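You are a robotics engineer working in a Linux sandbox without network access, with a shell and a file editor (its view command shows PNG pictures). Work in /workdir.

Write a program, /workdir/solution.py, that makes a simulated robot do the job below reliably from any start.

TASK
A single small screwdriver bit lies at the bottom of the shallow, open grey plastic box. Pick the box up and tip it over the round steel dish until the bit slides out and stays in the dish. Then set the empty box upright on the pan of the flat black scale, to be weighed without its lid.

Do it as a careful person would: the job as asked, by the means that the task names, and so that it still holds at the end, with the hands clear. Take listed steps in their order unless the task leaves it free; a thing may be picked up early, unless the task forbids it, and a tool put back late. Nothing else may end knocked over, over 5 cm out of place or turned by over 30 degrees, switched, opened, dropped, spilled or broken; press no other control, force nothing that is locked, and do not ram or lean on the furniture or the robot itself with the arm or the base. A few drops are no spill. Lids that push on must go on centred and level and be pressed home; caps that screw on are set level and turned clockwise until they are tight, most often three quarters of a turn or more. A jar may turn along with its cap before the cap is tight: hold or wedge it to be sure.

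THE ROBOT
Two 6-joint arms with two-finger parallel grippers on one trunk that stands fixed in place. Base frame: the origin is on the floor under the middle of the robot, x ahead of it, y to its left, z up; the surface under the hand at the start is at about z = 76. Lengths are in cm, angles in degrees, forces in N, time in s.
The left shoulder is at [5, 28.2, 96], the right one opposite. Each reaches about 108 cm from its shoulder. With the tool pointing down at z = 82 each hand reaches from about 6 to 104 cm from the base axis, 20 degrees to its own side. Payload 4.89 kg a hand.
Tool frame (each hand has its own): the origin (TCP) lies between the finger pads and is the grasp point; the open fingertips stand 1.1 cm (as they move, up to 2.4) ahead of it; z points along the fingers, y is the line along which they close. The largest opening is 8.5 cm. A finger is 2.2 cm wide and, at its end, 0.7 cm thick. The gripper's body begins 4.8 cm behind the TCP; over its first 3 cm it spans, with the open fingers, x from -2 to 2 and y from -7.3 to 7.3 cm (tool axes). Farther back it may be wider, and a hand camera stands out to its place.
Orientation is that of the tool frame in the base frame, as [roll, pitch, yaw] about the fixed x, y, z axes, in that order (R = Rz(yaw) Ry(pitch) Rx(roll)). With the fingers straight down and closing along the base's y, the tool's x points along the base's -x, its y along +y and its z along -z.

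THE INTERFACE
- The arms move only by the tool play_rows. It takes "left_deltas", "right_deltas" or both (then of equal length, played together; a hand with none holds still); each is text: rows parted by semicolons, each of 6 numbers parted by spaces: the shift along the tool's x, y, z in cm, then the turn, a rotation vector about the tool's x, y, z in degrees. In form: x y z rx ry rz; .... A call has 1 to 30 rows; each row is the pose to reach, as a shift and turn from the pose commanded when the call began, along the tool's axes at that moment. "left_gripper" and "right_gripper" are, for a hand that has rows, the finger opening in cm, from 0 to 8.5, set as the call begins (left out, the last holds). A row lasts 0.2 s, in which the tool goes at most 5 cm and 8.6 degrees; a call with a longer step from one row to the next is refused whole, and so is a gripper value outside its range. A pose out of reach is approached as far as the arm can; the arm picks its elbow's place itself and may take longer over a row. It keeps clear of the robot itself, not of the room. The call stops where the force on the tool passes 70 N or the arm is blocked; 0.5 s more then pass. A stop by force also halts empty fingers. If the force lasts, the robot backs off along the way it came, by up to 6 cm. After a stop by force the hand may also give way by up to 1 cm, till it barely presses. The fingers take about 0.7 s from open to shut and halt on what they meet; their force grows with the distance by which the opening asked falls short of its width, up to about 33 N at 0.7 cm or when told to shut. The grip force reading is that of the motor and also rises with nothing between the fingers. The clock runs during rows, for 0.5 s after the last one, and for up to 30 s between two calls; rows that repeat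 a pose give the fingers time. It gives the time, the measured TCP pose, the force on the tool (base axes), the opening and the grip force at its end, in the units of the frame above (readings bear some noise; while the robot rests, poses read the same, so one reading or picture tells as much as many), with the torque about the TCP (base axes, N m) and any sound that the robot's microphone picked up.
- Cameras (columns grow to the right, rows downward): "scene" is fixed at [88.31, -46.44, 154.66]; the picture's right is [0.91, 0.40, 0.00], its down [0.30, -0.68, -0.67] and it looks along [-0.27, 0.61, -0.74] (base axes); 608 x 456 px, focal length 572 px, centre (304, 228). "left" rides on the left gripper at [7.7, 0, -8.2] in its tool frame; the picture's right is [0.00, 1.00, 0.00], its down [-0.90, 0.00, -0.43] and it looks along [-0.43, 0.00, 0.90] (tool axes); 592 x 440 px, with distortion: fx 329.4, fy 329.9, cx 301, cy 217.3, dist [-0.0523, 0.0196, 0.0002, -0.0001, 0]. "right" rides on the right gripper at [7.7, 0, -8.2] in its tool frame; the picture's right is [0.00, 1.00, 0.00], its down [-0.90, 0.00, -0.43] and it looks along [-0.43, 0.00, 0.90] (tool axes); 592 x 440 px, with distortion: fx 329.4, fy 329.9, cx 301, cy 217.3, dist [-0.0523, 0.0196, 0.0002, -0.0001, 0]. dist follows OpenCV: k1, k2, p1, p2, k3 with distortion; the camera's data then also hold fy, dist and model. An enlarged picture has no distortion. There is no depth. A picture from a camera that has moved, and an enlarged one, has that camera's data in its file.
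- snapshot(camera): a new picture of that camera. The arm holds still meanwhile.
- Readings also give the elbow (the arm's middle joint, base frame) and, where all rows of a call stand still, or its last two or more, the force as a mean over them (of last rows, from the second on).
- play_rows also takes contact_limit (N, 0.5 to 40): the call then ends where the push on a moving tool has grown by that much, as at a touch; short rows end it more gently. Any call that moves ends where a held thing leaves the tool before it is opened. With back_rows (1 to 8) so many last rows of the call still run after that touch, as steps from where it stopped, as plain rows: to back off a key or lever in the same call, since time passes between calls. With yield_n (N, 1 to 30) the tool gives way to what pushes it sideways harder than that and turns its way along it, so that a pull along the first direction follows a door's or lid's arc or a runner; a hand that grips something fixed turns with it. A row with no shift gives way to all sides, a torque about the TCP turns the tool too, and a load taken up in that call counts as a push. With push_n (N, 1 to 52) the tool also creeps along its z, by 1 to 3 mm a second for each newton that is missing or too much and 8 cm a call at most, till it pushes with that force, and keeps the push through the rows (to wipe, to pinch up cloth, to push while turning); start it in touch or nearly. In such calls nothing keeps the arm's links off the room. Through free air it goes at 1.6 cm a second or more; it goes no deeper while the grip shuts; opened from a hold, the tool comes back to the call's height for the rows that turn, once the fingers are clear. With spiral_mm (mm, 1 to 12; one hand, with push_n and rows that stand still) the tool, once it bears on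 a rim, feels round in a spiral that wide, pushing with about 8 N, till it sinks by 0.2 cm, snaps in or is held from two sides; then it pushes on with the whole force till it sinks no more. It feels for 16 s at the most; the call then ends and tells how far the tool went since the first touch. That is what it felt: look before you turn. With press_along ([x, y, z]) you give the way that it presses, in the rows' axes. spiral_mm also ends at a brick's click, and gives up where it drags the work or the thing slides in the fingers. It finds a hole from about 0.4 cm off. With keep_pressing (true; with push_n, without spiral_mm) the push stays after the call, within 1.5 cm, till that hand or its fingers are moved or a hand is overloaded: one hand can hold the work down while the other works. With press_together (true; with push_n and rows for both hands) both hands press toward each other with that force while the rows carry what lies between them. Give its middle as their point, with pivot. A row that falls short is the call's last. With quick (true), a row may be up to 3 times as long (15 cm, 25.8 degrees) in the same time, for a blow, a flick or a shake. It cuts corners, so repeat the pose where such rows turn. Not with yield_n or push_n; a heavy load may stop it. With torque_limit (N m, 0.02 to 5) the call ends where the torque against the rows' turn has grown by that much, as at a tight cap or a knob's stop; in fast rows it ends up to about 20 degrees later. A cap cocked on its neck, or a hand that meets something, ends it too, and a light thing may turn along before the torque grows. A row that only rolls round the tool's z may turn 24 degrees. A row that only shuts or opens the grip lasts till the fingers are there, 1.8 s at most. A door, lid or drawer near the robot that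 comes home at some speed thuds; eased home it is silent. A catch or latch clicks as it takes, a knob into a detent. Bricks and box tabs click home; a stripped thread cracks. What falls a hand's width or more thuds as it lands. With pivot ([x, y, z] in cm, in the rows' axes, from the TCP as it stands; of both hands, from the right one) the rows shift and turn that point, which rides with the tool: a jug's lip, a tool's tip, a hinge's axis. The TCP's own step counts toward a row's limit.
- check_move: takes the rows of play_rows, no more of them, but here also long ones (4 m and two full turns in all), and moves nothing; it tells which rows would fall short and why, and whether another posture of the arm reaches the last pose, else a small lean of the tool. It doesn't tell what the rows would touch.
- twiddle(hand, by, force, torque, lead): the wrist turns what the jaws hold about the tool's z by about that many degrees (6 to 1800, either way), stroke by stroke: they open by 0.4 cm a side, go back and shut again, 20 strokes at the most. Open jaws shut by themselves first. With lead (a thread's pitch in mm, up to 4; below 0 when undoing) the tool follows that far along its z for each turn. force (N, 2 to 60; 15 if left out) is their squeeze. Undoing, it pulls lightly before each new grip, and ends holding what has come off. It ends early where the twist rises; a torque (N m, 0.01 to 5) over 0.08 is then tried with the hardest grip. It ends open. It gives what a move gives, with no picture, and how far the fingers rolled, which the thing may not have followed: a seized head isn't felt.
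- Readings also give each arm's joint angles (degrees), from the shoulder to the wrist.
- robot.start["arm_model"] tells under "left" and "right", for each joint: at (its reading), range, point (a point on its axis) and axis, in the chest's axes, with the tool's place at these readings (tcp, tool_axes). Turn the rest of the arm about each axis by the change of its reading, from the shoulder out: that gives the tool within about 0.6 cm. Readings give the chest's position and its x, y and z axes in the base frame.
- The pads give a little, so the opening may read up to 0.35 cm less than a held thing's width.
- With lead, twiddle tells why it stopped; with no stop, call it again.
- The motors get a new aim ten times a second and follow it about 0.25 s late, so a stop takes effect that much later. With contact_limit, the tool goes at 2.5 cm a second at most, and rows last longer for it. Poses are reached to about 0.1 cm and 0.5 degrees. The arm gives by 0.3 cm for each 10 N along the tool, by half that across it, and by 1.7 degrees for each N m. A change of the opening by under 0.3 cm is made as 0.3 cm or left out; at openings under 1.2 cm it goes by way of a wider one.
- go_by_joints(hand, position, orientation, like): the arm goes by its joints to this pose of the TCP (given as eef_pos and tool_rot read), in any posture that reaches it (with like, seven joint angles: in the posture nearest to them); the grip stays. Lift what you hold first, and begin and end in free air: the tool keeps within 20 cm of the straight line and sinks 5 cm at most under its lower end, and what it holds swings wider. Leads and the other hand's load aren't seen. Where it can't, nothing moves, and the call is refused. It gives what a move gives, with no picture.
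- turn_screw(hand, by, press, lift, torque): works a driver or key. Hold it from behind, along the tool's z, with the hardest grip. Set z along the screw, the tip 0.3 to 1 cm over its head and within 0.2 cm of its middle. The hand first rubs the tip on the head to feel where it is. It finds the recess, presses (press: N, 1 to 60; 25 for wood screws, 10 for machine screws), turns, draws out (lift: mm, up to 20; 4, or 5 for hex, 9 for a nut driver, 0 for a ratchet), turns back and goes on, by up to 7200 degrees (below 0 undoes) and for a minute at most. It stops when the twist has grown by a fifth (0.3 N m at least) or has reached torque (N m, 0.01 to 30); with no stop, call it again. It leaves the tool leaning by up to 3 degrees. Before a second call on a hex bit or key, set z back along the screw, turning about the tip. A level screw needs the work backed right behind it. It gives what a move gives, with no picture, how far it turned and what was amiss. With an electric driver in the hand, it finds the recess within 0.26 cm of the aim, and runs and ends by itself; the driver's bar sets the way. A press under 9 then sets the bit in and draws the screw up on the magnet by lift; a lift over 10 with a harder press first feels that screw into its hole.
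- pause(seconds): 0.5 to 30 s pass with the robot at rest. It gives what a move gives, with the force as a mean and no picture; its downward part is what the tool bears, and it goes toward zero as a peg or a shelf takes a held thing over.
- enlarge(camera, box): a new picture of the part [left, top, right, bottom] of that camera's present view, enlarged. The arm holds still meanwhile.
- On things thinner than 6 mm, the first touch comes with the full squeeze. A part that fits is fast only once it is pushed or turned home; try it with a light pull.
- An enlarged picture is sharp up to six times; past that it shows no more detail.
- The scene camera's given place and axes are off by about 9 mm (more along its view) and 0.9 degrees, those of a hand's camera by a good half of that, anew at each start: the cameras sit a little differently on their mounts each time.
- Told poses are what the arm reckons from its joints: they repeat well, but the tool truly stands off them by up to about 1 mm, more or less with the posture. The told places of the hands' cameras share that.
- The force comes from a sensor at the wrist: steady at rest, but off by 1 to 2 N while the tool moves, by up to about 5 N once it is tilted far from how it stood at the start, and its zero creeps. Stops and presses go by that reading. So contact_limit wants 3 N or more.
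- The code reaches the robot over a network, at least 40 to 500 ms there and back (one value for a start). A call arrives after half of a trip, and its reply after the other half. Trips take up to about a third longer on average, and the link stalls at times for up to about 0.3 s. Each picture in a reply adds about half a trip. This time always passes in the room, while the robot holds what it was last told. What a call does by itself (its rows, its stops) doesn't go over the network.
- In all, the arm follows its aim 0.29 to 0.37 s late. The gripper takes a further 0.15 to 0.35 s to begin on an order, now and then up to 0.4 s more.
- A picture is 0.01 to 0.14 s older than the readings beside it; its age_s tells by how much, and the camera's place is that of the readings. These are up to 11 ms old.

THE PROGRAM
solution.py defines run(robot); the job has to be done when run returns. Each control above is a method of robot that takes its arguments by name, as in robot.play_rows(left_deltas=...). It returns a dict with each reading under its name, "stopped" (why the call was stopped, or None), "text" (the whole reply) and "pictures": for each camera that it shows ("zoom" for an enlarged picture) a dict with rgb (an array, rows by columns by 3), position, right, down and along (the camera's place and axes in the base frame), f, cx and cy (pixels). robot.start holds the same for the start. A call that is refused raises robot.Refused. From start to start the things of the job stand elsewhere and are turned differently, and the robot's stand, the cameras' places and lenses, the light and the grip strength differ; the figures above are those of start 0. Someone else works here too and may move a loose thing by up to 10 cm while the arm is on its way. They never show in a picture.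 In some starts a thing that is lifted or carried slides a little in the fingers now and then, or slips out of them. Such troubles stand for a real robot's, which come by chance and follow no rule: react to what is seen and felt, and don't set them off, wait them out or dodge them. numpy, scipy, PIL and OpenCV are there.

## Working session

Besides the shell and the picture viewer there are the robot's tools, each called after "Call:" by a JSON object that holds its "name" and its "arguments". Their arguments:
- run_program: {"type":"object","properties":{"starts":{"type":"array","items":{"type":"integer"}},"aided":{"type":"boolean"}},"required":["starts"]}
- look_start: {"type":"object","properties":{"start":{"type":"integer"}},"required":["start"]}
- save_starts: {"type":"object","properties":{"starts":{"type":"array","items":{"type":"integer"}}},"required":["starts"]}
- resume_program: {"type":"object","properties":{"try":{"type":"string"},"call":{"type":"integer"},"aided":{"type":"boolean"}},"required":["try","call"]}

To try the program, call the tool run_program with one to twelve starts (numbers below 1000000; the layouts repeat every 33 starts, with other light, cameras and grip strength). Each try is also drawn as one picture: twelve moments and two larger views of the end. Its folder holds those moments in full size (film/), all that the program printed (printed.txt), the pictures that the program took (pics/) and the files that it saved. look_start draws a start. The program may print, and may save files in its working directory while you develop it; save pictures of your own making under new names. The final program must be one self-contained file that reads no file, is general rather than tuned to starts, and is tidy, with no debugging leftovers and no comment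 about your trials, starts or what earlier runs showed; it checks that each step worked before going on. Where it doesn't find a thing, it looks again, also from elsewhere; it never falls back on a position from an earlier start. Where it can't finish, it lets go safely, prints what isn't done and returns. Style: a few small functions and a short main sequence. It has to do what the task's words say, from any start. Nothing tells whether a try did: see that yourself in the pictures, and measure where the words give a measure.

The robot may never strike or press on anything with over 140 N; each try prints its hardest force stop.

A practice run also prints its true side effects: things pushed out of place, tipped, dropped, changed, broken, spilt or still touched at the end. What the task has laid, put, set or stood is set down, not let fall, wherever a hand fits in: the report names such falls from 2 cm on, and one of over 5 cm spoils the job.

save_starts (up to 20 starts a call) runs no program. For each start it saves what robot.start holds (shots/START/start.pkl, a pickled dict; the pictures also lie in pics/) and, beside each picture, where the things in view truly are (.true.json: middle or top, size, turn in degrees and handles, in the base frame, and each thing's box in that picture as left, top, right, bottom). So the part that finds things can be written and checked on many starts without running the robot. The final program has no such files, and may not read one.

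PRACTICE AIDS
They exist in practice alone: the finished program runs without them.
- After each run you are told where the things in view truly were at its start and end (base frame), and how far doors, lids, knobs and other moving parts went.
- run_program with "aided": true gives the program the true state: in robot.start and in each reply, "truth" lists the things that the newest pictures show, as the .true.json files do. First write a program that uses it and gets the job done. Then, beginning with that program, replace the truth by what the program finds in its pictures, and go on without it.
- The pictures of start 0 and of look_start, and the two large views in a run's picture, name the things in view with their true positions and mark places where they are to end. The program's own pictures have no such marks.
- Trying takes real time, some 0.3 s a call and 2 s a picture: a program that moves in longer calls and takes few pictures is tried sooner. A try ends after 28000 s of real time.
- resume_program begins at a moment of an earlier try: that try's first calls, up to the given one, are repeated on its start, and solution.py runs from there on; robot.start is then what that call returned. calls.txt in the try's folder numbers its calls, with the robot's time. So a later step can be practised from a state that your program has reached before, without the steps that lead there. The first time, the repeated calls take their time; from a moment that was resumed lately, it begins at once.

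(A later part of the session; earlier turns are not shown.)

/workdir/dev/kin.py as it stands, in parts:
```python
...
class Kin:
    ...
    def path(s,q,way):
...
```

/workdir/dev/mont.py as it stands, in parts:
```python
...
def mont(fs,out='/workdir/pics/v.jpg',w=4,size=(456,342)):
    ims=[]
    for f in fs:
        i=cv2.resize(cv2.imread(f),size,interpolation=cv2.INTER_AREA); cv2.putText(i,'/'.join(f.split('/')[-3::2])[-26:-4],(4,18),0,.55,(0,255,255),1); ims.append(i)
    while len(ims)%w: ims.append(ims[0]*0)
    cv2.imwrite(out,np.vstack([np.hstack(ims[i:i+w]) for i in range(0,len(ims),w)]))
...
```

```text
truly, at the end (base frame, cm): grey project box middle [89.7, 15.0, 79.8], turned -89.0 degrees; steel parts dish middle [100.0, 0.0, 77.7], turned -90.0 degrees; parts scale pan top [89.8, 14.5, 77.8], turned -90.0 degrees; parts scale middle [88.0, 14.5, 76.9], turned -90.0 degrees; screen cleaner bottle trigger middle [54.0, -2.9, 94.0], turned to -0.0 degrees (shut 0.0, open 20.0); parts scale tare button middle [79.4, 9.0, 77.9], slid to -0.0 (shut 0.0, open 0.2); marker pen middle [105.0, 14.0, 76.9], turned -80.0 degrees; screen cleaner bottle middle [54.0, -6.0, 87.2], turned -90.0 degrees; screwdriver bit middle [97.5, 0.8, 77.4], turned 89.0 degrees; top left parts cabinet drawer middle [121.3, 16.5, 100.8], slid to 0.0 (shut 0.0, open 12.5); second left parts cabinet drawer middle [121.3, 16.5, 93.5], slid to 0.0 (shut 0.0, open 12.5); third left parts cabinet drawer middle [121.3, 16.5, 86.2], slid to 0.0 (shut 0.0, open 12.5); top second parts cabinet drawer middle [121.3, 6.8, 100.8], slid to 0.0 (shut 0.0, open 12.5); lid middle [55.0, 7.0, 88.7], turned -90.0 degrees; second second parts cabinet drawer middle [121.3, 6.8, 93.5], slid to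 0.0 (shut 0.0, open 12.5); project box lid middle [60.0, -40.0, 76.5], turned -90.0 degrees
truly, parts that move: screen cleaner bottle trigger turns from 0 (shut) to 20 (open) degrees: -0 at the start, -0 to -0 on the way, -0 at the end; parts scale tare button slides from 0 (shut) to 2 (open) mm: -0 at the start, -0 to -0 on the way, -0 at the end; fan rotor turns from 0 (shut) to 360 (open) degrees: -0 at the start, -0 to -0 on the way, -0 at the end; top left parts cabinet drawer slides from 0 (shut) to 125 (open) mm: 0 at the start, 0 to 0 on the way, 0 at the end; second left parts cabinet drawer slides from 0 (shut) to 125 (open) mm: 0 at the start, 0 to 0 on the way, 0 at the end; third second parts cabinet drawer slides from 0 (shut) to 125 (open) mm: 0 at the start, 0 to 0 on the way, 0 at the end; bottom second parts cabinet drawer slides from 0 (shut) to 125 (open) mm: 0 at the start, 0 to 0 on the way, 0 at the end; second second parts cabinet drawer slides from 0 (shut) to 125 (open) mm: 0 at the start, 0 to 0 on the way, 0 at the end

start 105: the program ran to its end; ended at 58 s after 34 calls; force stops 0; side effects: none; picture: runs/018_start105/film.png
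truly, at the start (base frame, cm): grey project box middle [73.0, -9.0, 78.0], turned -90.0 degrees; steel parts dish middle [90.0, -5.0, 77.7], turned -90.0 degrees; parts scale pan top [79.8, 9.5, 77.8], turned -90.0 degrees; screen cleaner bottle trigger middle [44.0, -7.9, 94.0], turned to -0.0 degrees (shut 0.0, open 20.0); screen cleaner bottle middle [44.0, -11.0, 87.2], turned -90.0 degrees; fan rotor middle [72.0, -23.0, 77.4], turned to -0.0 degrees (shut 0.0, open 360.0); computer fan middle [72.2, -23.0, 77.3], turned -100.0 degrees; lid middle [45.0, 2.0, 88.7], turned -90.0 degrees; usb stick middle [70.0, -34.0, 76.4], turned -60.0 degrees; screwdriver bit middle [73.0, -9.0, 76.7], turned -90.0 degrees; flux brush middle [81.0, -16.3, 76.8], turned 0.0 degrees; repair board middle [84.0, -23.0, 76.9], turned -82.0 degrees; rinsing glass middle [48.0, 12.0, 80.6], turned -90.0 degrees; alcohol bottle middle [45.0, 2.0, 82.6], turned -90.0 degrees; project box lid middle [50.0, -45.0, 76.5], turned -90.0 degrees; parts scale tare button middle [69.4, 4.0, 77.9], slid to -0.0 (shut 0.0, open 0.2)
truly, at the end (base frame, cm): grey project box middle [79.6, 9.8, 79.8], turned -89.0 degrees; steel parts dish middle [90.0, -5.0, 77.7], turned -90.0 degrees; parts scale pan top [79.8, 9.5, 77.8], turned -90.0 degrees; parts scale middle [78.0, 9.5, 76.9], turned -90.0 degrees; parts scale tare button middle [69.4, 4.0, 77.9], slid to -0.0 (shut 0.0, open 0.2); marker pen middle [95.0, 9.0, 76.9], turned -80.0 degrees; screen cleaner bottle trigger middle [44.0, -7.9, 94.0], turned to -0.0 degrees (shut 0.0, open 20.0); screwdriver bit middle [86.9, -4.3, 77.4], turned 63.0 degrees; top left parts cabinet drawer middle [111.3, 11.5, 100.8], slid to 0.0 (shut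 0.0, open 12.5); second left parts cabinet drawer middle [111.3, 11.5, 93.5], slid to 0.0 (shut 0.0, open 12.5); screen cleaner bottle middle [44.0, -11.0, 87.2], turned -90.0 degrees; third left parts cabinet drawer middle [111.3, 11.5, 86.2], slid to 0.0 (shut 0.0, open 12.5); fan rotor middle [72.0, -23.0, 77.4], turned to -0.0 degrees (shut 0.0, open 360.0); top second parts cabinet drawer middle [111.3, 1.8, 100.8], slid to 0.0 (shut 0.0, open 12.5); computer fan middle [72.2, -23.0, 77.3], turned -100.0 degrees; second second parts cabinet drawer middle [111.3, 1.8, 93.5], slid to 0.0 (shut 0.0, open 12.5)
truly, parts that move: screen cleaner bottle trigger turns from 0 (shut) to 20 (open) degrees: -0 at the start, -0 to -0 on the way, -0 at the end; fan rotor turns from 0 (shut) to 360 (open) degrees: -0 at the start, -0 to -0 on the way, -0 at the end; parts scale tare button slides from 0 (shut) to 2 (open) mm: -0 at the start, -0 to -0 on the way, -0 at the end; top left parts cabinet drawer slides from 0 (shut) to 125 (open) mm: 0 at the start, 0 to 0 on the way, 0 at the end; second left parts cabinet drawer slides from 0 (shut) to 125 (open) mm: 0 at the start, 0 to 0 on the way, 0 at the end; top second parts cabinet drawer slides from 0 (shut) to 125 (open) mm: 0 at the start, 0 to 0 on the way, 0 at the end; third left parts cabinet drawer slides from 0 (shut) to 125 (open) mm: 0 at the start, 0 to 0 on the way, 0 at the end; third second parts cabinet drawer slides from 0 (shut) to 125 (open) mm: 0 at the start, 0 to 0 on the way, 0 at the end

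start 106: the program ran to its end; ended at 87 s after 50 calls; force stops 0; side effects: none; picture: runs/018_start106/film.png
truly, at the start (base frame, cm): grey project box middle [78.0, -9.0, 78.0], turned -90.0 degrees; steel parts dish middle [95.0, -5.0, 77.7], turned -90.0 degrees; parts scale pan top [84.8, 9.5, 77.8], turned -90.0 degrees; lid middle [50.0, 2.0, 88.7], turned -90.0 degrees; screen cleaner bottle trigger middle [49.0, -7.9, 94.0], turned to -0.0 degrees (shut 0.0, open 20.0); screen cleaner bottle middle [49.0, -11.0, 87.2], turned -90.0 degrees; rinsing glass middle [53.0, 12.0, 80.6], turned -90.0 degrees; project box lid middle [55.0, -45.0, 76.5], turned -90.0 degrees; alcohol bottle middle [50.0, 2.0, 82.6], turned -90.0 degrees; usb stick middle [75.0, -34.0, 76.4], turned -60.0 degrees; fan rotor middle [77.0, -23.0, 77.4], turned to -0.0 degrees (shut 0.0, open 360.0); computer fan middle [77.2, -23.0, 77.3], turned -100.0 degrees; soldering station plug middle [82.0, -52.0, 79.3], turned 0.0 degrees; parts scale tare button middle [74.4, 4.0, 77.9], slid to -0.0 (shut 0.0, open 0.2); screwdriver bit middle [78.0, -9.0, 76.7], turned -90.0 degrees; repair board middle [89.0, -23.0, 76.9], turned -82.0 degrees
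truly, at the end (base frame, cm): grey project box middle [84.7, 9.9, 79.8], turned -90.0 degrees; steel parts dish middle [95.0, -5.0, 77.7], turned -90.0 degrees; parts scale pan top [84.8, 9.5, 77.8], turned -90.0 degrees; parts scale middle [83.0, 9.5, 76.9], turned -90.0 degrees; parts scale tare button middle [74.4, 4.0, 77.9], slid to -0.0 (shut 0.0, open 0.2); marker pen middle [100.0, 9.0, 76.9], turned -80.0 degrees; screen cleaner bottle trigger middle [49.0, -7.9, 94.0], turned to -0.0 degrees (shut 0.0, open 20.0); screwdriver bit middle [94.7, -4.4, 77.4], turned -174.0 degrees; top left parts cabinet drawer middle [116.3, 11.5, 100.8], slid to 0.0 (shut 0.0, open 12.5); screen cleaner bottle middle [49.0, -11.0, 87.2], turned -90.0 degrees; third left parts cabinet drawer middle [116.3, 11.5, 86.2], slid to 0.0 (shut 0.0, open 12.5); project box lid middle [55.0, -45.0, 76.5], turned -90.0 degrees; top second parts cabinet drawer middle [116.3, 1.8, 100.8], slid to 0.0 (shut 0.0, open 12.5); second second parts cabinet drawer middle [116.3, 1.8, 93.5], slid to 0.0 (shut 0.0, open 12.5); usb stick middle [75.0, -34.0, 76.4], turned -60.0 degrees; third second parts cabinet drawer middle [116.3, 1.8, 86.2], slid to 0.0 (shut 0.0, open 12.5)
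truly, parts that move: screen cleaner bottle trigger turns from 0 (shut) to 20 (open) degrees: -0 at the start, -0 to -0 on the way, -0 at the end; fan rotor turns from 0 (shut) to 360 (open) degrees: -0 at the start, -0 to -0 on the way, -0 at the end; parts scale tare button slides from 0 (shut) to 2 (open) mm: -0 at the start, -0 to -0 on the way, -0 at the end; top left parts cabinet drawer slides from 0 (shut) to 125 (open) mm: 0 at the start, 0 to 0 on the way, 0 at the end; third second parts cabinet drawer slides from 0 (shut) to 125 (open) mm: 0 at the start, 0 to 0 on the way, 0 at the end; second second parts cabinet drawer slides from 0 (shut) to 125 (open) mm: 0 at the start, 0 to 0 on the way, 0 at the end; third third parts cabinet drawer slides from 0 (shut) to 125 (open) mm: 0 at the start, 0 to 0 on the way, 0 at the end; bottom left parts cabinet drawer slides from 0 (shut) to 125 (open) mm: 0 at the start, 0 to 0 on the way, 0 at the end
Setback: the box slid in the fingers.

start 107: the program ran to its end; ended at 81 s after 50 calls; force stops 0; side effects: none; picture: runs/018_start107/film.png
truly, at the start (base frame, cm): grey project box middle [78.0, -4.0, 78.0], turned -90.0 degrees; steel parts dish middle [95.0, 0.0, 77.7], turned -90.0 degrees; parts scale pan top [84.8, 14.5, 77.8], turned -90.0 degrees; lid middle [50.0, 7.0, 88.7], turned -90.0 degrees; rinsing glass middle [53.0, 17.0, 80.6], turned -90.0 degrees; screen cleaner bottle trigger middle [49.0, -2.9, 94.0], turned to -0.0 degrees (shut 0.0, open 20.0); parts scale tare button middle [74.4, 9.0, 77.9], slid to -0.0 (shut 0.0, open 0.2); alcohol bottle middle [50.0, 7.0, 82.6], turned -90.0 degrees; parts scale middle [83.0, 14.5, 76.9], turned -90.0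 degrees; screen cleaner bottle middle [49.0, -6.0, 87.2], turned -90.0 degrees; project box lid middle [55.0, -40.0, 76.5], turned -90.0 degrees; usb stick middle [75.0, -29.0, 76.4], turned -60.0 degrees; fan rotor middle [77.0, -18.0, 77.4], turned to -0.0 degrees (shut 0.0, open 360.0); computer fan middle [77.2, -18.0, 77.3], turned -100.0 degrees
truly, at the end (base frame, cm): grey project box middle [84.7, 14.8, 79.8], turned -90.0 degrees; steel parts dish middle [95.0, 0.0, 77.7], turned -90.0 degrees; parts scale pan top [84.8, 14.5, 77.8], turned -90.0 degrees; parts scale middle [83.0, 14.5, 76.9], turned -90.0 degrees; parts scale tare button middle [74.4, 9.0, 77.9], slid to -0.0 (shut 0.0, open 0.2); marker pen middle [100.0, 14.0, 76.9], turned -80.0 degrees; screwdriver bit middle [92.2, 2.1, 77.4], turned 60.0 degrees; top left parts cabinet drawer middle [116.3, 16.5, 100.8], slid to 0.0 (shut 0.0, open 12.5); second left parts cabinet drawer middle [116.3, 16.5, 93.5], slid to 0.0 (shut 0.0, open 12.5); screen cleaner bottle trigger middle [49.0, -2.9, 94.0], turned to -0.0 degrees (shut 0.0, open 20.0); third left parts cabinet drawer middle [116.3, 16.5, 86.2], slid to 0.0 (shut 0.0, open 12.5); top second parts cabinet drawer middle [116.3, 6.8, 100.8], slid to 0.0 (shut 0.0, open 12.5); third second parts cabinet drawer middle [116.3, 6.8, 86.2], slid to 0.0 (shut 0.0, open 12.5); rinsing glass middle [53.0, 17.0, 80.6], turned -90.0 degrees; bottom left parts cabinet drawer middle [116.3, 16.5, 78.9], slid to 0.0 (shut 0.0, open 12.5); screen cleaner bottle middle [49.0, -6.0, 87.2], turned -90.0 degrees
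truly, parts that move: screen cleaner bottle trigger turns from 0 (shut) to 20 (open) degrees: -0 at the start, -0 to -0 on the way, -0 at the end; parts scale tare button slides from 0 (shut) to 2 (open) mm: -0 at the start, -0 to -0 on the way, -0 at the end; fan rotor turns from 0 (shut) to 360 (open) degrees: -0 at the start, -0 to -0 on the way, -0 at the end; top left parts cabinet drawer slides from 0 (shut) to 125 (open) mm: 0 at the start, 0 to 0 on the way, 0 at the end; second left parts cabinet drawer slides from 0 (shut) to 125 (open) mm: 0 at the start, 0 to 0 on the way, 0 at the end; top second parts cabinet drawer slides from 0 (shut) to 125 (open) mm: 0 at the start, 0 to 0 on the way, 0 at the end; third second parts cabinet drawer slides from 0 (shut) to 125 (open) mm: 0 at the start, 0 to 0 on the way, 0 at the end; third third parts cabinet drawer slides from 0 (shut) to 125 (open) mm: 0 at the start, 0 to 0 on the way, 0 at the end
Setback: the box slid in the fingers.

start 108: the program ran to its end; ended at 73 s after 34 calls; force stops 0; side effects: none; picture: runs/018_start108/film.png
truly, at the start (base frame, cm): grey project box middle [78.0, -14.0, 78.0], turned -90.0 degrees; steel parts dish middle [95.0, -10.0, 77.7], turned -90.0 degrees; parts scale pan top [84.8, 4.5, 77.8], turned -90.0 degrees; screen cleaner bottle trigger middle [49.0, -12.9, 94.0], turned to -0.0 degrees (shut 0.0, open 20.0); screen cleaner bottle middle [49.0, -16.0, 87.2], turned -90.0 degrees; lid middle [50.0, -3.0, 88.7], turned -90.0 degrees; fan rotor middle [77.0, -28.0, 77.4], turned to -0.0 degrees (shut 0.0, open 360.0); computer fan middle [77.2, -28.0, 77.3], turned -100.0 degrees; usb stick middle [75.0, -39.0, 76.4], turned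 -60.0 degrees; screwdriver bit middle [78.0, -14.0, 76.7], turned -90.0 degrees; alcohol bottle middle [50.0, -3.0, 82.6], turned -90.0 degrees; rinsing glass middle [53.0, 7.0, 80.6], turned -90.0 degrees; project box lid middle [55.0, -50.0, 76.5], turned -90.0 degrees; flux brush middle [86.0, -21.3, 76.8], turned 0.0 degrees; parts scale tare button middle [74.4, -1.0, 77.9], slid to -0.0 (shut 0.0, open 0.2); repair board middle [89.0, -28.0, 76.9], turned -82.0 degrees
truly, at the end (base frame, cm): grey project box middle [85.1, 5.0, 79.8], turned -91.0 degrees; steel parts dish middle [95.0, -10.0, 77.7], turned -90.0 degrees; parts scale pan top [84.8, 4.5, 77.8], turned -90.0 degrees; parts scale middle [83.0, 4.5, 76.9], turned -90.0 degrees; screen cleaner bottle trigger middle [49.0, -12.9, 94.0], turned to -0.0 degrees (shut 0.0, open 20.0); parts scale tare button middle [74.4, -1.0, 77.9], slid to -0.0 (shut 0.0, open 0.2); marker pen middle [100.0, 4.0, 76.9], turned -80.0 degrees; screen cleaner bottle middle [49.0, -16.0, 87.2], turned -90.0 degrees; screwdriver bit middle [92.5, -7.8, 77.4], turned -137.0 degrees; top left parts cabinet drawer middle [116.3, 6.5, 100.8], slid to 0.0 (shut 0.0, open 12.5); lid middle [50.0, -3.0, 88.7], turned -90.0 degrees; third left parts cabinet drawer middle [116.3, 6.5, 86.2], slid to 0.0 (shut 0.0, open 12.5); fan rotor middle [77.0, -28.0, 77.4], turned to -0.0 degrees (shut 0.0, open 360.0); top second parts cabinet drawer middle [116.3, -3.2, 100.8], slid to 0.0 (shut 0.0, open 12.5); computer fan middle [77.2, -28.0, 77.3], turned -100.0 degrees; second second parts cabinet drawer middle [116.3, -3.2, 93.5], slid to 0.0 (shut 0.0, open 12.5)
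truly, parts that move: screen cleaner bottle trigger turns from 0 (shut) to 20 (open) degrees: -0 at the start, -0 to -0 on the way, -0 at the end; fan rotor turns from 0 (shut) to 360 (open) degrees: -0 at the start, -0 to -0 on the way, -0 at the end; parts scale tare button slides from 0 (shut) to 2 (open) mm: -0 at the start, -0 to -0 on the way, -0 at the end; top left parts cabinet drawer slides from 0 (shut) to 125 (open) mm: 0 at the start, 0 to 0 on the way, 0 at the end; third second parts cabinet drawer slides from 0 (shut) to 125 (open) mm: 0 at the start, 0 to 0 on the way, 0 at the end; second second parts cabinet drawer slides from 0 (shut) to 125 (open) mm: 0 at the start, 0 to 0 on the way, 0 at the end; bottom second parts cabinet drawer slides from 0 (shut) to 125 (open) mm: 0 at the start, 0 to 0 on the way, 0 at the end; third left parts cabinet drawer slides from 0 (shut) to 125 (open) mm: 0 at the start, 0 to 0 on the way, 0 at the end

start 109: the program ran to its end; ended at 62 s after 34 calls; force stops 0; side effects: none; picture: runs/018_start109/film.png
truly, at the start (base frame, cm): grey project box middle [73.0, -14.0, 78.0], turned -90.0 degrees; steel parts dish middle [90.0, -10.0, 77.7], turned -90.0 degrees; parts scale pan top [79.8, 4.5, 77.8], turned -90.0 degrees; screen cleaner bottle trigger middle [44.0, -12.9, 94.0], turned to -0.0 degrees (shut 0.0, open 20.0); screen cleaner bottle middle [44.0, -16.0, 87.2], turned -90.0 degrees; usb stick middle [70.0, -39.0, 76.4], turned -60.0 degrees; fan rotor middle [72.0, -28.0, 77.4], turned to -0.0 degrees (shut 0.0, open 360.0); computer fan middle [72.2, -28.0, 77.3], turned -100.0 degrees; project box lid middle [50.0, -50.0, 76.5], turned -90.0 degrees; lid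 middle [45.0, -3.0, 88.7], turned -90.0 degrees; screwdriver bit middle [73.0, -14.0, 76.7], turned -90.0 degrees; rinsing glass middle [48.0, 7.0, 80.6], turned -90.0 degrees; soldering station plug middle [77.0, -57.0, 79.3], turned 0.0 degrees; repair board middle [84.0, -28.0, 76.9], turned -82.0 degrees; flux brush middle [81.0, -21.3, 76.8], turned 0.0 degrees; alcohol bottle middle [45.0, -3.0, 82.6], turned -90.0 degrees
truly, at the end (base frame, cm): grey project box middle [79.7, 5.4, 79.8], turned -90.0 degrees; steel parts dish middle [90.0, -10.0, 77.7], turned -90.0 degrees; parts scale pan top [79.8, 4.5, 77.8], turned -90.0 degrees; parts scale middle [78.0, 4.5, 76.9], turned -90.0 degrees; parts scale tare button middle [69.4, -1.0, 77.9], slid to -0.0 (shut 0.0, open 0.2); marker pen middle [95.0, 4.0, 76.9], turned -80.0 degrees; screen cleaner bottle trigger middle [44.0, -12.9, 94.0], turned to -0.0 degrees (shut 0.0, open 20.0); screwdriver bit middle [90.0, -10.3, 77.4], turned 59.0 degrees; third left parts cabinet drawer middle [111.3, 6.5, 86.2], slid to 0.0 (shut 0.0, open 12.5); screen cleaner bottle middle [44.0, -16.0, 87.2], turned -90.0 degrees; top second parts cabinet drawer middle [111.3, -3.2, 100.8], slid to 0.0 (shut 0.0, open 12.5); usb stick middle [70.0, -39.0, 76.4], turned -60.0 degrees; fan rotor middle [72.0, -28.0, 77.4], turned to -0.0 degrees (shut 0.0, open 360.0); computer fan middle [72.2, -28.0, 77.3], turned -100.0 degrees; third second parts cabinet drawer middle [111.3, -3.2, 86.2], slid to 0.0 (shut 0.0, open 12.5); bottom left parts cabinet drawer middle [111.3, 6.5, 78.9], slid to 0.0 (shut 0.0, open 12.5)
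truly, parts that move: screen cleaner bottle trigger turns from 0 (shut) to 20 (open) degrees: -0 at the start, -0 to -0 on the way, -0 at the end; fan rotor turns from 0 (shut) to 360 (open) degrees: -0 at the start, -0 to -0 on the way, -0 at the end; parts scale tare button slides from 0 (shut) to 2 (open) mm: -0 at the start, -0 to -0 on the way, -0 at the end; second left parts cabinet drawer slides from 0 (shut) to 125 (open) mm: 0 at the start, 0 to 0 on the way, 0 at the end; third left parts cabinet drawer slides from 0 (shut) to 125 (open) mm: 0 at the start, 0 to 0 on the way, 0 at the end; top white drawer unit drawer slides from 0 (shut) to 475 (open) mm: 0 at the start, 0 to 0 on the way, 0 at the end; top second parts cabinet drawer slides from 0 (shut) to 125 (open) mm: 0 at the start, 0 to 0 on the way, 0 at the end; bottom second parts cabinet drawer slides from 0 (shut) to 125 (open) mm: 0 at the start, 0 to 0 on the way, 0 at the end

start 110: the program ran to its end; ended at 63 s after 34 calls; force stops 0; side effects: none; picture: runs/018_start110/film.png
truly, at the start (base frame, cm): grey project box middle [83.0, -9.0, 78.0], turned -90.0 degrees; steel parts dish middle [100.0, -5.0, 77.7], turned -90.0 degrees; parts scale pan top [89.8, 9.5, 77.8], turned -90.0 degrees; screen cleaner bottle trigger middle [54.0, -7.9, 94.0], turned to -0.0 degrees (shut 0.0, open 20.0); screen cleaner bottle middle [54.0, -11.0, 87.2], turned -90.0 degrees; lid middle [55.0, 2.0, 88.7], turned -90.0 degrees; project box lid middle [60.0, -45.0, 76.5], turned -90.0 degrees; alcohol bottle middle [55.0, 2.0, 82.6], turned -90.0 degrees; rinsing glass middle [58.0, 12.0, 80.6], turned -90.0 degrees; usb stick middle [80.0, -34.0, 76.4], turned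 -60.0 degrees; fan rotor middle [82.0, -23.0, 77.4], turned to -0.0 degrees (shut 0.0, open 360.0); computer fan middle [82.2, -23.0, 77.3], turned -100.0 degrees
truly, at the end (base frame, cm): grey project box middle [90.0, 10.2, 79.8], turned -90.0 degrees; steel parts dish middle [100.0, -5.0, 77.7], turned -90.0 degrees; parts scale pan top [89.8, 9.5, 77.8], turned -90.0 degrees; parts scale middle [88.0, 9.5, 76.9], turned -90.0 degrees; screen cleaner bottle trigger middle [54.0, -7.9, 94.0], turned to -0.0 degrees (shut 0.0, open 20.0); parts scale tare button middle [79.4, 4.0, 77.9], slid to -0.0 (shut 0.0, open 0.2); marker pen middle [105.0, 9.0, 76.9], turned -80.0 degrees; screen cleaner bottle middle [54.0, -11.0, 87.2], turned -90.0 degrees; screwdriver bit middle [101.1, -5.1, 78.4], turned 60.0 degrees; top left parts cabinet drawer middle [121.3, 11.6, 100.8], slid to 0.0 (shut 0.0, open 12.5); second left parts cabinet drawer middle [121.3, 11.6, 93.5], slid to 0.0 (shut 0.0, open 12.5); third left parts cabinet drawer middle [121.3, 11.6, 86.2], slid to 0.0 (shut 0.0, open 12.5); top second parts cabinet drawer middle [121.3, 1.9, 100.8], slid to 0.0 (shut 0.0, open 12.5); second second parts cabinet drawer middle [121.3, 1.9, 93.5], slid to 0.0 (shut 0.0, open 12.5); project box lid middle [60.0, -45.0, 76.5], turned -90.0 degrees; lid middle [55.0, 2.0, 88.7], turned -90.0 degrees
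truly, parts that move: screen cleaner bottle trigger turns from 0 (shut) to 20 (open) degrees: -0 at the start, -0 to -0 on the way, -0 at the end; fan rotor turns from 0 (shut) to 360 (open) degrees: -0 at the start, -0 to -0 on the way, -0 at the end; parts scale tare button slides from 0 (shut) to 2 (open) mm: -0 at the start, -0 to -0 on the way, -0 at the end; third second parts cabinet drawer slides from 0 (shut) to 125 (open) mm: 0 at the start, 0 to 0 on the way, 0 at the end; bottom second parts cabinet drawer slides from 0 (shut) to 125 (open) mm: 0 at the start, 0 to 0 on the way, 0 at the end; second second parts cabinet drawer slides from 0 (shut) to 125 (open) mm: 0 at the start, 0 to 0 on the way, 0 at the end; third left parts cabinet drawer slides from 0 (shut) to 125 (open) mm: 0 at the start, 0 to 0 on the way, 0 at the end; third third parts cabinet drawer slides from 0 (shut) to 125 (open) mm: 0 at the start, 0 to 0 on the way, 0 at the end

start 111: the program ran to its end; ended at 59 s after 34 calls; force stops 0; side effects: none; picture: runs/018_start111/film.png
truly, at the start (base frame, cm): grey project box middle [83.0, -4.0, 78.0], turned -90.0 degrees; steel parts dish middle [100.0, 0.0, 77.7], turned -90.0 degrees; parts scale pan top [89.8, 14.5, 77.8], turned -90.0 degrees; screen cleaner bottle trigger middle [54.0, -2.9, 94.0], turned to -0.0 degrees (shut 0.0, open 20.0); screen cleaner bottle middle [54.0, -6.0, 87.2], turned -90.0 degrees; lid middle [55.0, 7.0, 88.7], turned -90.0 degrees; rinsing glass middle [58.0, 17.0, 80.6], turned -90.0 degrees; alcohol bottle middle [55.0, 7.0, 82.6], turned -90.0 degrees; project box lid middle [60.0, -40.0, 76.5], turned -90.0 degrees
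truly, at the end (base frame, cm): grey project box middle [89.8, 14.7, 79.8], turned -90.0 degrees; steel parts dish middle [100.0, 0.0, 77.7], turned -90.0 degrees; parts scale pan top [89.8, 14.5, 77.8], turned -90.0 degrees; parts scale middle [88.0, 14.5, 76.9], turned -90.0 degrees; parts scale tare button middle [79.4, 9.0, 77.9], slid to -0.0 (shut 0.0, open 0.2); screen cleaner bottle trigger middle [54.0, -2.9, 94.0], turned to -0.0 degrees (shut 0.0, open 20.0); marker pen middle [105.0, 14.0, 76.9], turned -80.0 degrees; screwdriver bit middle [98.6, 1.7, 77.4], turned 49.0 degrees; top left parts cabinet drawer middle [121.3, 16.5, 100.8], slid to 0.0 (shut 0.0, open 12.5); second left parts cabinet drawer middle [121.3, 16.5, 93.5], slid to 0.0 (shut 0.0, open 12.5); screen cleaner bottle middle [54.0, -6.0, 87.2], turned -90.0 degrees; third left parts cabinet drawer middle [121.3, 16.5, 86.2], slid to 0.0 (shut 0.0, open 12.5); top second parts cabinet drawer middle [121.3, 6.8, 100.8], slid to 0.0 (shut 0.0, open 12.5); second second parts cabinet drawer middle [121.3, 6.8, 93.5], slid to 0.0 (shut 0.0, open 12.5); third second parts cabinet drawer middle [121.3, 6.8, 86.2], slid to 0.0 (shut 0.0, open 12.5); bottom left parts cabinet drawer middle [121.3, 16.5, 78.9], slid to 0.0 (shut 0.0, open 12.5)
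truly, parts that move: screen cleaner bottle trigger turns from 0 (shut) to 20 (open) degrees: -0 at the start, -0 to -0 on the way, -0 at the end; parts scale tare button slides from 0 (shut) to 2 (open) mm: -0 at the start, -0 to -0 on the way, -0 at the end; top left parts cabinet drawer slides from 0 (shut) to 125 (open) mm: 0 at the start, 0 to 0 on the way, 0 at the end; second left parts cabinet drawer slides from 0 (shut) to 125 (open) mm: 0 at the start, 0 to 0 on the way, 0 at the end; top second parts cabinet drawer slides from 0 (shut) to 125 (open) mm: 0 at the start, 0 to 0 on the way, 0 at the end; fan rotor turns from 0 (shut) to 360 (open) degrees: -0 at the start, -0 to -0 on the way, -0 at the end; third second parts cabinet drawer slides from 0 (shut) to 125 (open) mm: 0 at the start, 0 to 0 on the way, 0 at the end; bottom second parts cabinet drawer slides from 0 (shut) to 125 (open) mm: 0 at the start, 0 to 0 on the way, 0 at the end

start 112: the program ran to its end; ended at 106 s after 50 calls; force stops 0; side effects: none; picture: runs/018_start112/film.png
truly, at the start (base frame, cm): grey project box middle [73.0, -9.0, 78.0], turned -90.0 degrees; steel parts dish middle [90.0, -5.0, 77.7], turned -90.0 degrees; parts scale pan top [79.8, 9.5, 77.8], turned -90.0 degrees; lid middle [45.0, 2.0, 88.7], turned -90.0 degrees; screen cleaner bottle trigger middle [44.0, -7.9, 94.0], turned to -0.0 degrees (shut 0.0, open 20.0); rinsing glass middle [48.0, 12.0, 80.6], turned -90.0 degrees; alcohol bottle middle [45.0, 2.0, 82.6], turned -90.0 degrees; usb stick middle [70.0, -34.0, 76.4], turned -60.0 degrees; fan rotor middle [72.0, -23.0, 77.4], turned to -0.0 degrees (shut 0.0, open 360.0); computer fan middle [72.2, -23.0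, 77.3], turned -100.0 degrees; parts scale tare button middle [69.4, 4.0, 77.9], slid to -0.0 (shut 0.0, open 0.2); screen cleaner bottle middle [44.0, -11.0, 87.2], turned -90.0 degrees; project box lid middle [50.0, -45.0, 76.5], turned -90.0 degrees; soldering station plug middle [77.0, -52.0, 79.3], turned 0.0 degrees; parts scale middle [78.0, 9.5, 76.9], turned -90.0 degrees; repair board middle [84.0, -23.0, 76.9], turned -82.0 degrees
truly, at the end (base frame, cm): grey project box middle [79.9, 10.7, 79.8], turned -90.0 degrees; steel parts dish middle [90.0, -5.0, 77.7], turned -90.0 degrees; parts scale pan top [79.8, 9.5, 77.8], turned -90.0 degrees; parts scale middle [78.0, 9.5, 76.9], turned -90.0 degrees; parts scale tare button middle [69.4, 4.0, 77.9], slid to -0.0 (shut 0.0, open 0.2); marker pen middle [95.0, 9.0, 76.9], turned -80.0 degrees; screwdriver bit middle [87.4, -2.8, 77.4], turned -123.0 degrees; second left parts cabinet drawer middle [111.3, 11.5, 93.5], slid to 0.0 (shut 0.0, open 12.5); screen cleaner bottle trigger middle [44.0, -7.9, 94.0], turned to -0.0 degrees (shut 0.0, open 20.0); third left parts cabinet drawer middle [111.3, 11.5, 86.2], slid to 0.0 (shut 0.0, open 12.5); usb stick middle [70.0, -34.0, 76.4], turned -60.0 degrees; fan rotor middle [72.0, -23.0, 77.4], turned to -0.0 degrees (shut 0.0, open 360.0); second second parts cabinet drawer middle [111.3, 1.8, 93.5], slid to 0.0 (shut 0.0, open 12.5); computer fan middle [72.2, -23.0, 77.3], turned -100.0 degrees; screen cleaner bottle middle [44.0, -11.0, 87.2], turned -90.0 degrees; project box lid middle [50.0, -45.0, 76.5], turned -90.0 degrees
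truly, parts that move: screen cleaner bottle trigger turns from 0 (shut) to 20 (open) degrees: -0 at the start, -0 to -0 on the way, -0 at the end; fan rotor turns from 0 (shut) to 360 (open) degrees: -0 at the start, -0 to -0 on the way, -0 at the end; parts scale tare button slides from 0 (shut) to 2 (open) mm: -0 at the start, -0 to -0 on the way, -0 at the end; second left parts cabinet drawer slides from 0 (shut) to 125 (open) mm: 0 at the start, 0 to 0 on the way, 0 at the end; third left parts cabinet drawer slides from 0 (shut) to 125 (open) mm: 0 at the start, 0 to 0 on the way, 0 at the end; second second parts cabinet drawer slides from 0 (shut) to 125 (open) mm: 0 at the start, 0 to 0 on the way, 0 at the end; third second parts cabinet drawer slides from 0 (shut) to 125 (open) mm: 0 at the start, 0 to 0 on the way, 0 at the end; bottom second parts cabinet drawer slides from 0 (shut) to 125 (open) mm: 0 at the start, 0 to 0 on the way, 0 at the end
Setback: a move was cut short: stopped in row 3 (left hand): the held thing left the tool; the commanded pose is now the measured one.
```

View /workdir/runs/018_start112/film.png

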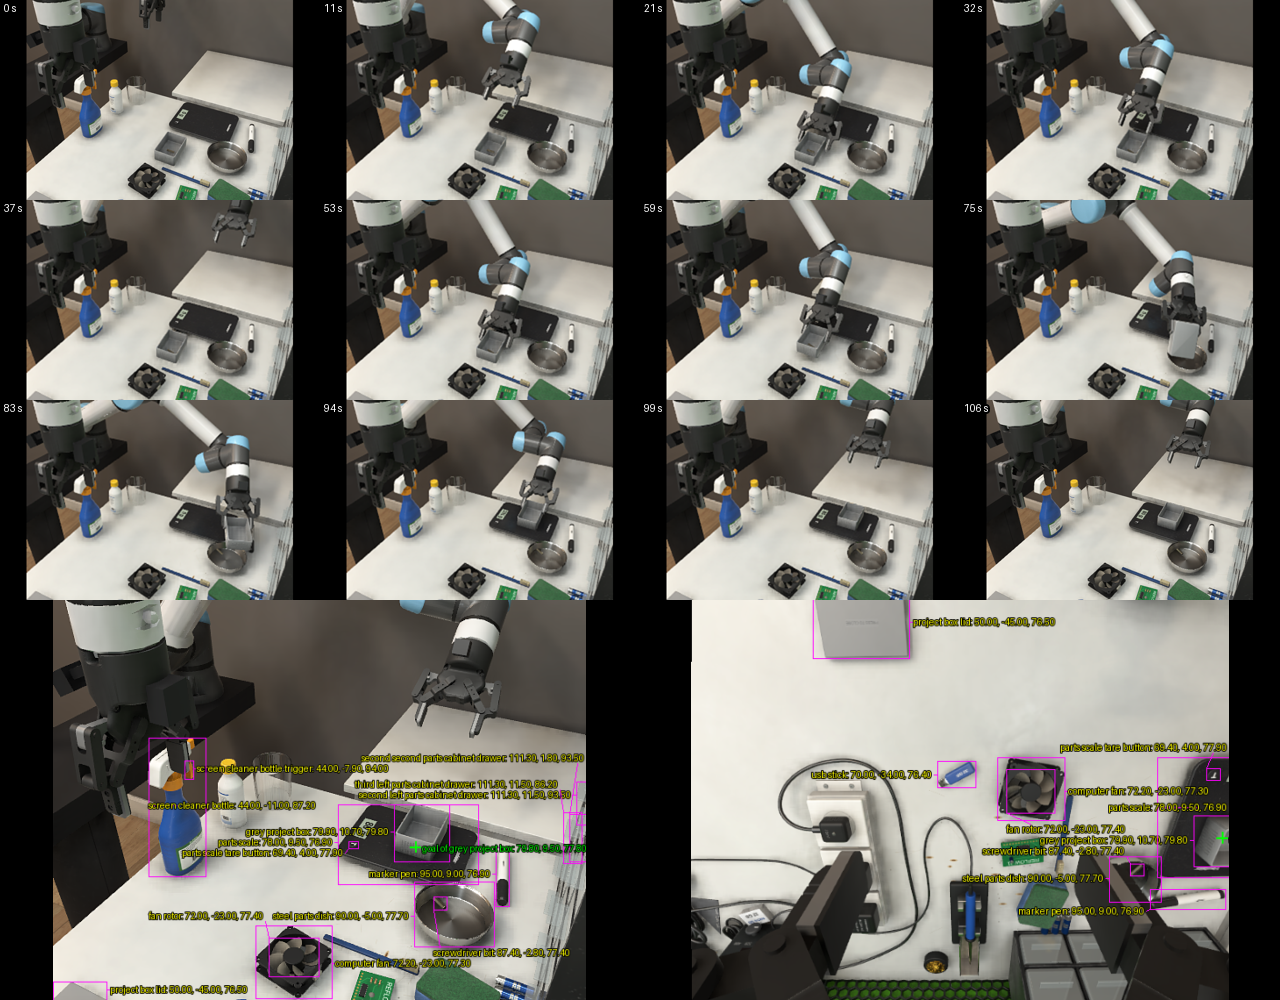

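```bash
cd /workdir && for s in 106 107 112; do echo == $s; cut -c1-170 runs/018_start$s/calls.txt | sed -n 1,30p; cat runs/018_start$s/printed.txt; ls runs/018_start$s/pics | grep png | tr '\n' ' '; echo; done; grep -l . runs/018_*/printed.txt; cat dev/mont.py
```

```text
== 106
1 4.1 s play_rows
2 4.2 s snapshot
3 4.9 s snapshot
4 6.1 s snapshot
5 9.6 s play_rows
6 9.7 s snapshot
7 12.3 s play_rows
8 12.4 s snapshot
9 17.2 s play_rows
10 19.3 s play_rows
11 19.5 s snapshot
12 21.1 s play_rows
13 21.2 s snapshot
14 22.9 s play_rows
15 24.8 s play_rows
16 27.6 s play_rows
17 30.0 s play_rows
18 30.1 s snapshot
19 30.9 s snapshot
20 32.1 s snapshot
21 35.7 s play_rows
22 35.8 s snapshot
23 38.4 s play_rows
24 38.5 s snapshot
25 43.3 s play_rows
26 45.4 s play_rows
27 45.6 s snapshot
28 47.2 s play_rows
29 47.3 s snapshot
30 49.1 s play_rows
Setback: the box slid in the fingers.
000_left.png 000_right.png 000_scene.png 002_left.png 003_left.png 004_left.png 007_left.png 010_left.png 014_left.png 016_left.png 023_left.png 024_left.png 025_left.png 028_left.png 030_left.png 034_left.png 036_left.png 039_left.png 041_left.png 042_left.png 048_left.png 049_left.png 051_left.png 052_left.png 057_left.png 059_left.png 060_left.png 061_left.png 062_zoom.png 
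== 107
1 4.1 s play_rows
2 4.2 s snapshot
3 4.7 s snapshot
4 5.8 s snapshot
5 8.7 s play_rows
6 8.8 s snapshot
7 11.4 s play_rows
8 11.5 s snapshot
9 16.2 s play_rows
10 18.3 s play_rows
11 18.4 s snapshot
12 19.9 s play_rows
13 20.0 s snapshot
14 21.6 s play_rows
15 23.5 s play_rows
16 26.1 s play_rows
17 28.2 s play_rows
18 28.3 s snapshot
19 28.9 s snapshot
20 30.1 s snapshot
21 33.2 s play_rows
22 33.3 s snapshot
23 35.9 s play_rows
24 36.0 s snapshot
25 40.7 s play_rows
26 42.5 s play_rows
27 42.6 s snapshot
28 44.1 s play_rows
29 44.2 s snapshot
30 46.1 s play_rows
Setback: the box slid in the fingers.
000_left.png 000_right.png 000_scene.png 002_left.png 003_left.png 004_left.png 007_left.png 010_left.png 014_left.png 016_left.png 022_left.png 023_left.png 025_left.png 027_left.png 030_left.png 034_left.png 036_left.png 038_left.png 041_left.png 042_left.png 048_left.png 049_left.png 051_left.png 052_left.png 057_left.png 058_left.png 060_left.png 061_left.png 062_zoom.png 
== 112
1 4.3 s play_rows
2 4.8 s snapshot
3 5.8 s snapshot
4 7.5 s snapshot
5 11.4 s play_rows
6 11.9 s snapshot
7 15.0 s play_rows
8 15.4 s snapshot
9 20.9 s play_rows
10 23.4 s play_rows
11 23.8 s snapshot
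12 26.1 s play_rows
13 26.5 s snapshot
14 28.7 s play_rows
15 31.6 s play_rows
16 34.4 s play_rows
17 37.0 s play_rows
18 37.5 s snapshot
19 38.7 s snapshot
20 40.5 s snapshot
21 44.2 s play_rows
22 44.6 s snapshot
23 47.6 s play_rows
24 48.1 s snapshot
25 53.4 s play_rows
26 55.6 s play_rows
27 56.1 s snapshot
28 58.3 s play_rows
29 58.8 s snapshot
30 61.1 s play_rows
Setback: a move was cut short: stopped in row 3 (left hand): the held thing left the tool; the commanded pose is now the measured one.
000_left.png 000_right.png 000_scene.png 002_left.png 003_left.png 005_left.png 008_left.png 010_left.png 014_left.png 017_left.png 024_left.png 025_left.png 026_left.png 029_left.png 031_left.png 035_left.png 037_left.png 040_left.png 043_left.png 044_left.png 050_left.png 051_left.png 053_left.png 054_left.png 061_left.png 062_left.png 063_left.png 064_left.png 066_zoom.png 
runs/018_start106/printed.txt
runs/018_start107/printed.txt
runs/018_start112/printed.txt
import cv2,glob,numpy as np,sys,os
def mont(fs,out='/workdir/pics/v.jpg',w=4,size=(456,342)):
    ims=[]
    for f in fs:
        i=cv2.resize(cv2.imread(f),size,interpolation=cv2.INTER_AREA); cv2.putText(i,'/'.join(f.split('/')[-3::2])[-26:-4],(4,18),0,.55,(0,255,255),1); ims.append(i)
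    while len(ims)%w: ims.append(ims[0]*0)
    cv2.imwrite(out,np.vstack([np.hstack(ims[i:i+w]) for i in range(0,len(ims),w)]))
if __name__=='__main__':
    fs=[f for a in sys.argv[1:] for f in sorted(glob.glob(a))]
    mont(fs,w=int(os.environ.get('W',4)),size=(int(os.environ.get('S',456)),int(os.environ.get('S',456))*3//4))
```

```bash
cd /workdir && W=4 S=360 python3 dev/mont.py 'runs/018_start106/pics/01[46]_left.png' 'runs/018_start106/pics/023_left.png' 'runs/018_start106/pics/036_left.png' 'runs/018_start107/pics/01[46]_left.png' 'runs/018_start107/pics/022_left.png' 'runs/018_start107/pics/036_left.png' && cp pics/v.jpg pics/slides.jpg && python3 - <<'E'
import glob,sys
sys.path.insert(0,'dev')
from mont import mont
fs=[]
for d in sorted(glob.glob('runs/01[78]_start*')):
    fs.append(sorted(glob.glob(d+'/pics/*_left.png'))[-1])
mont(fs,out='pics/ends.jpg',w=5,size=(340,255))
E
cmp solution.py runs/018_start112/solution.py && echo same
```

```text
same
```

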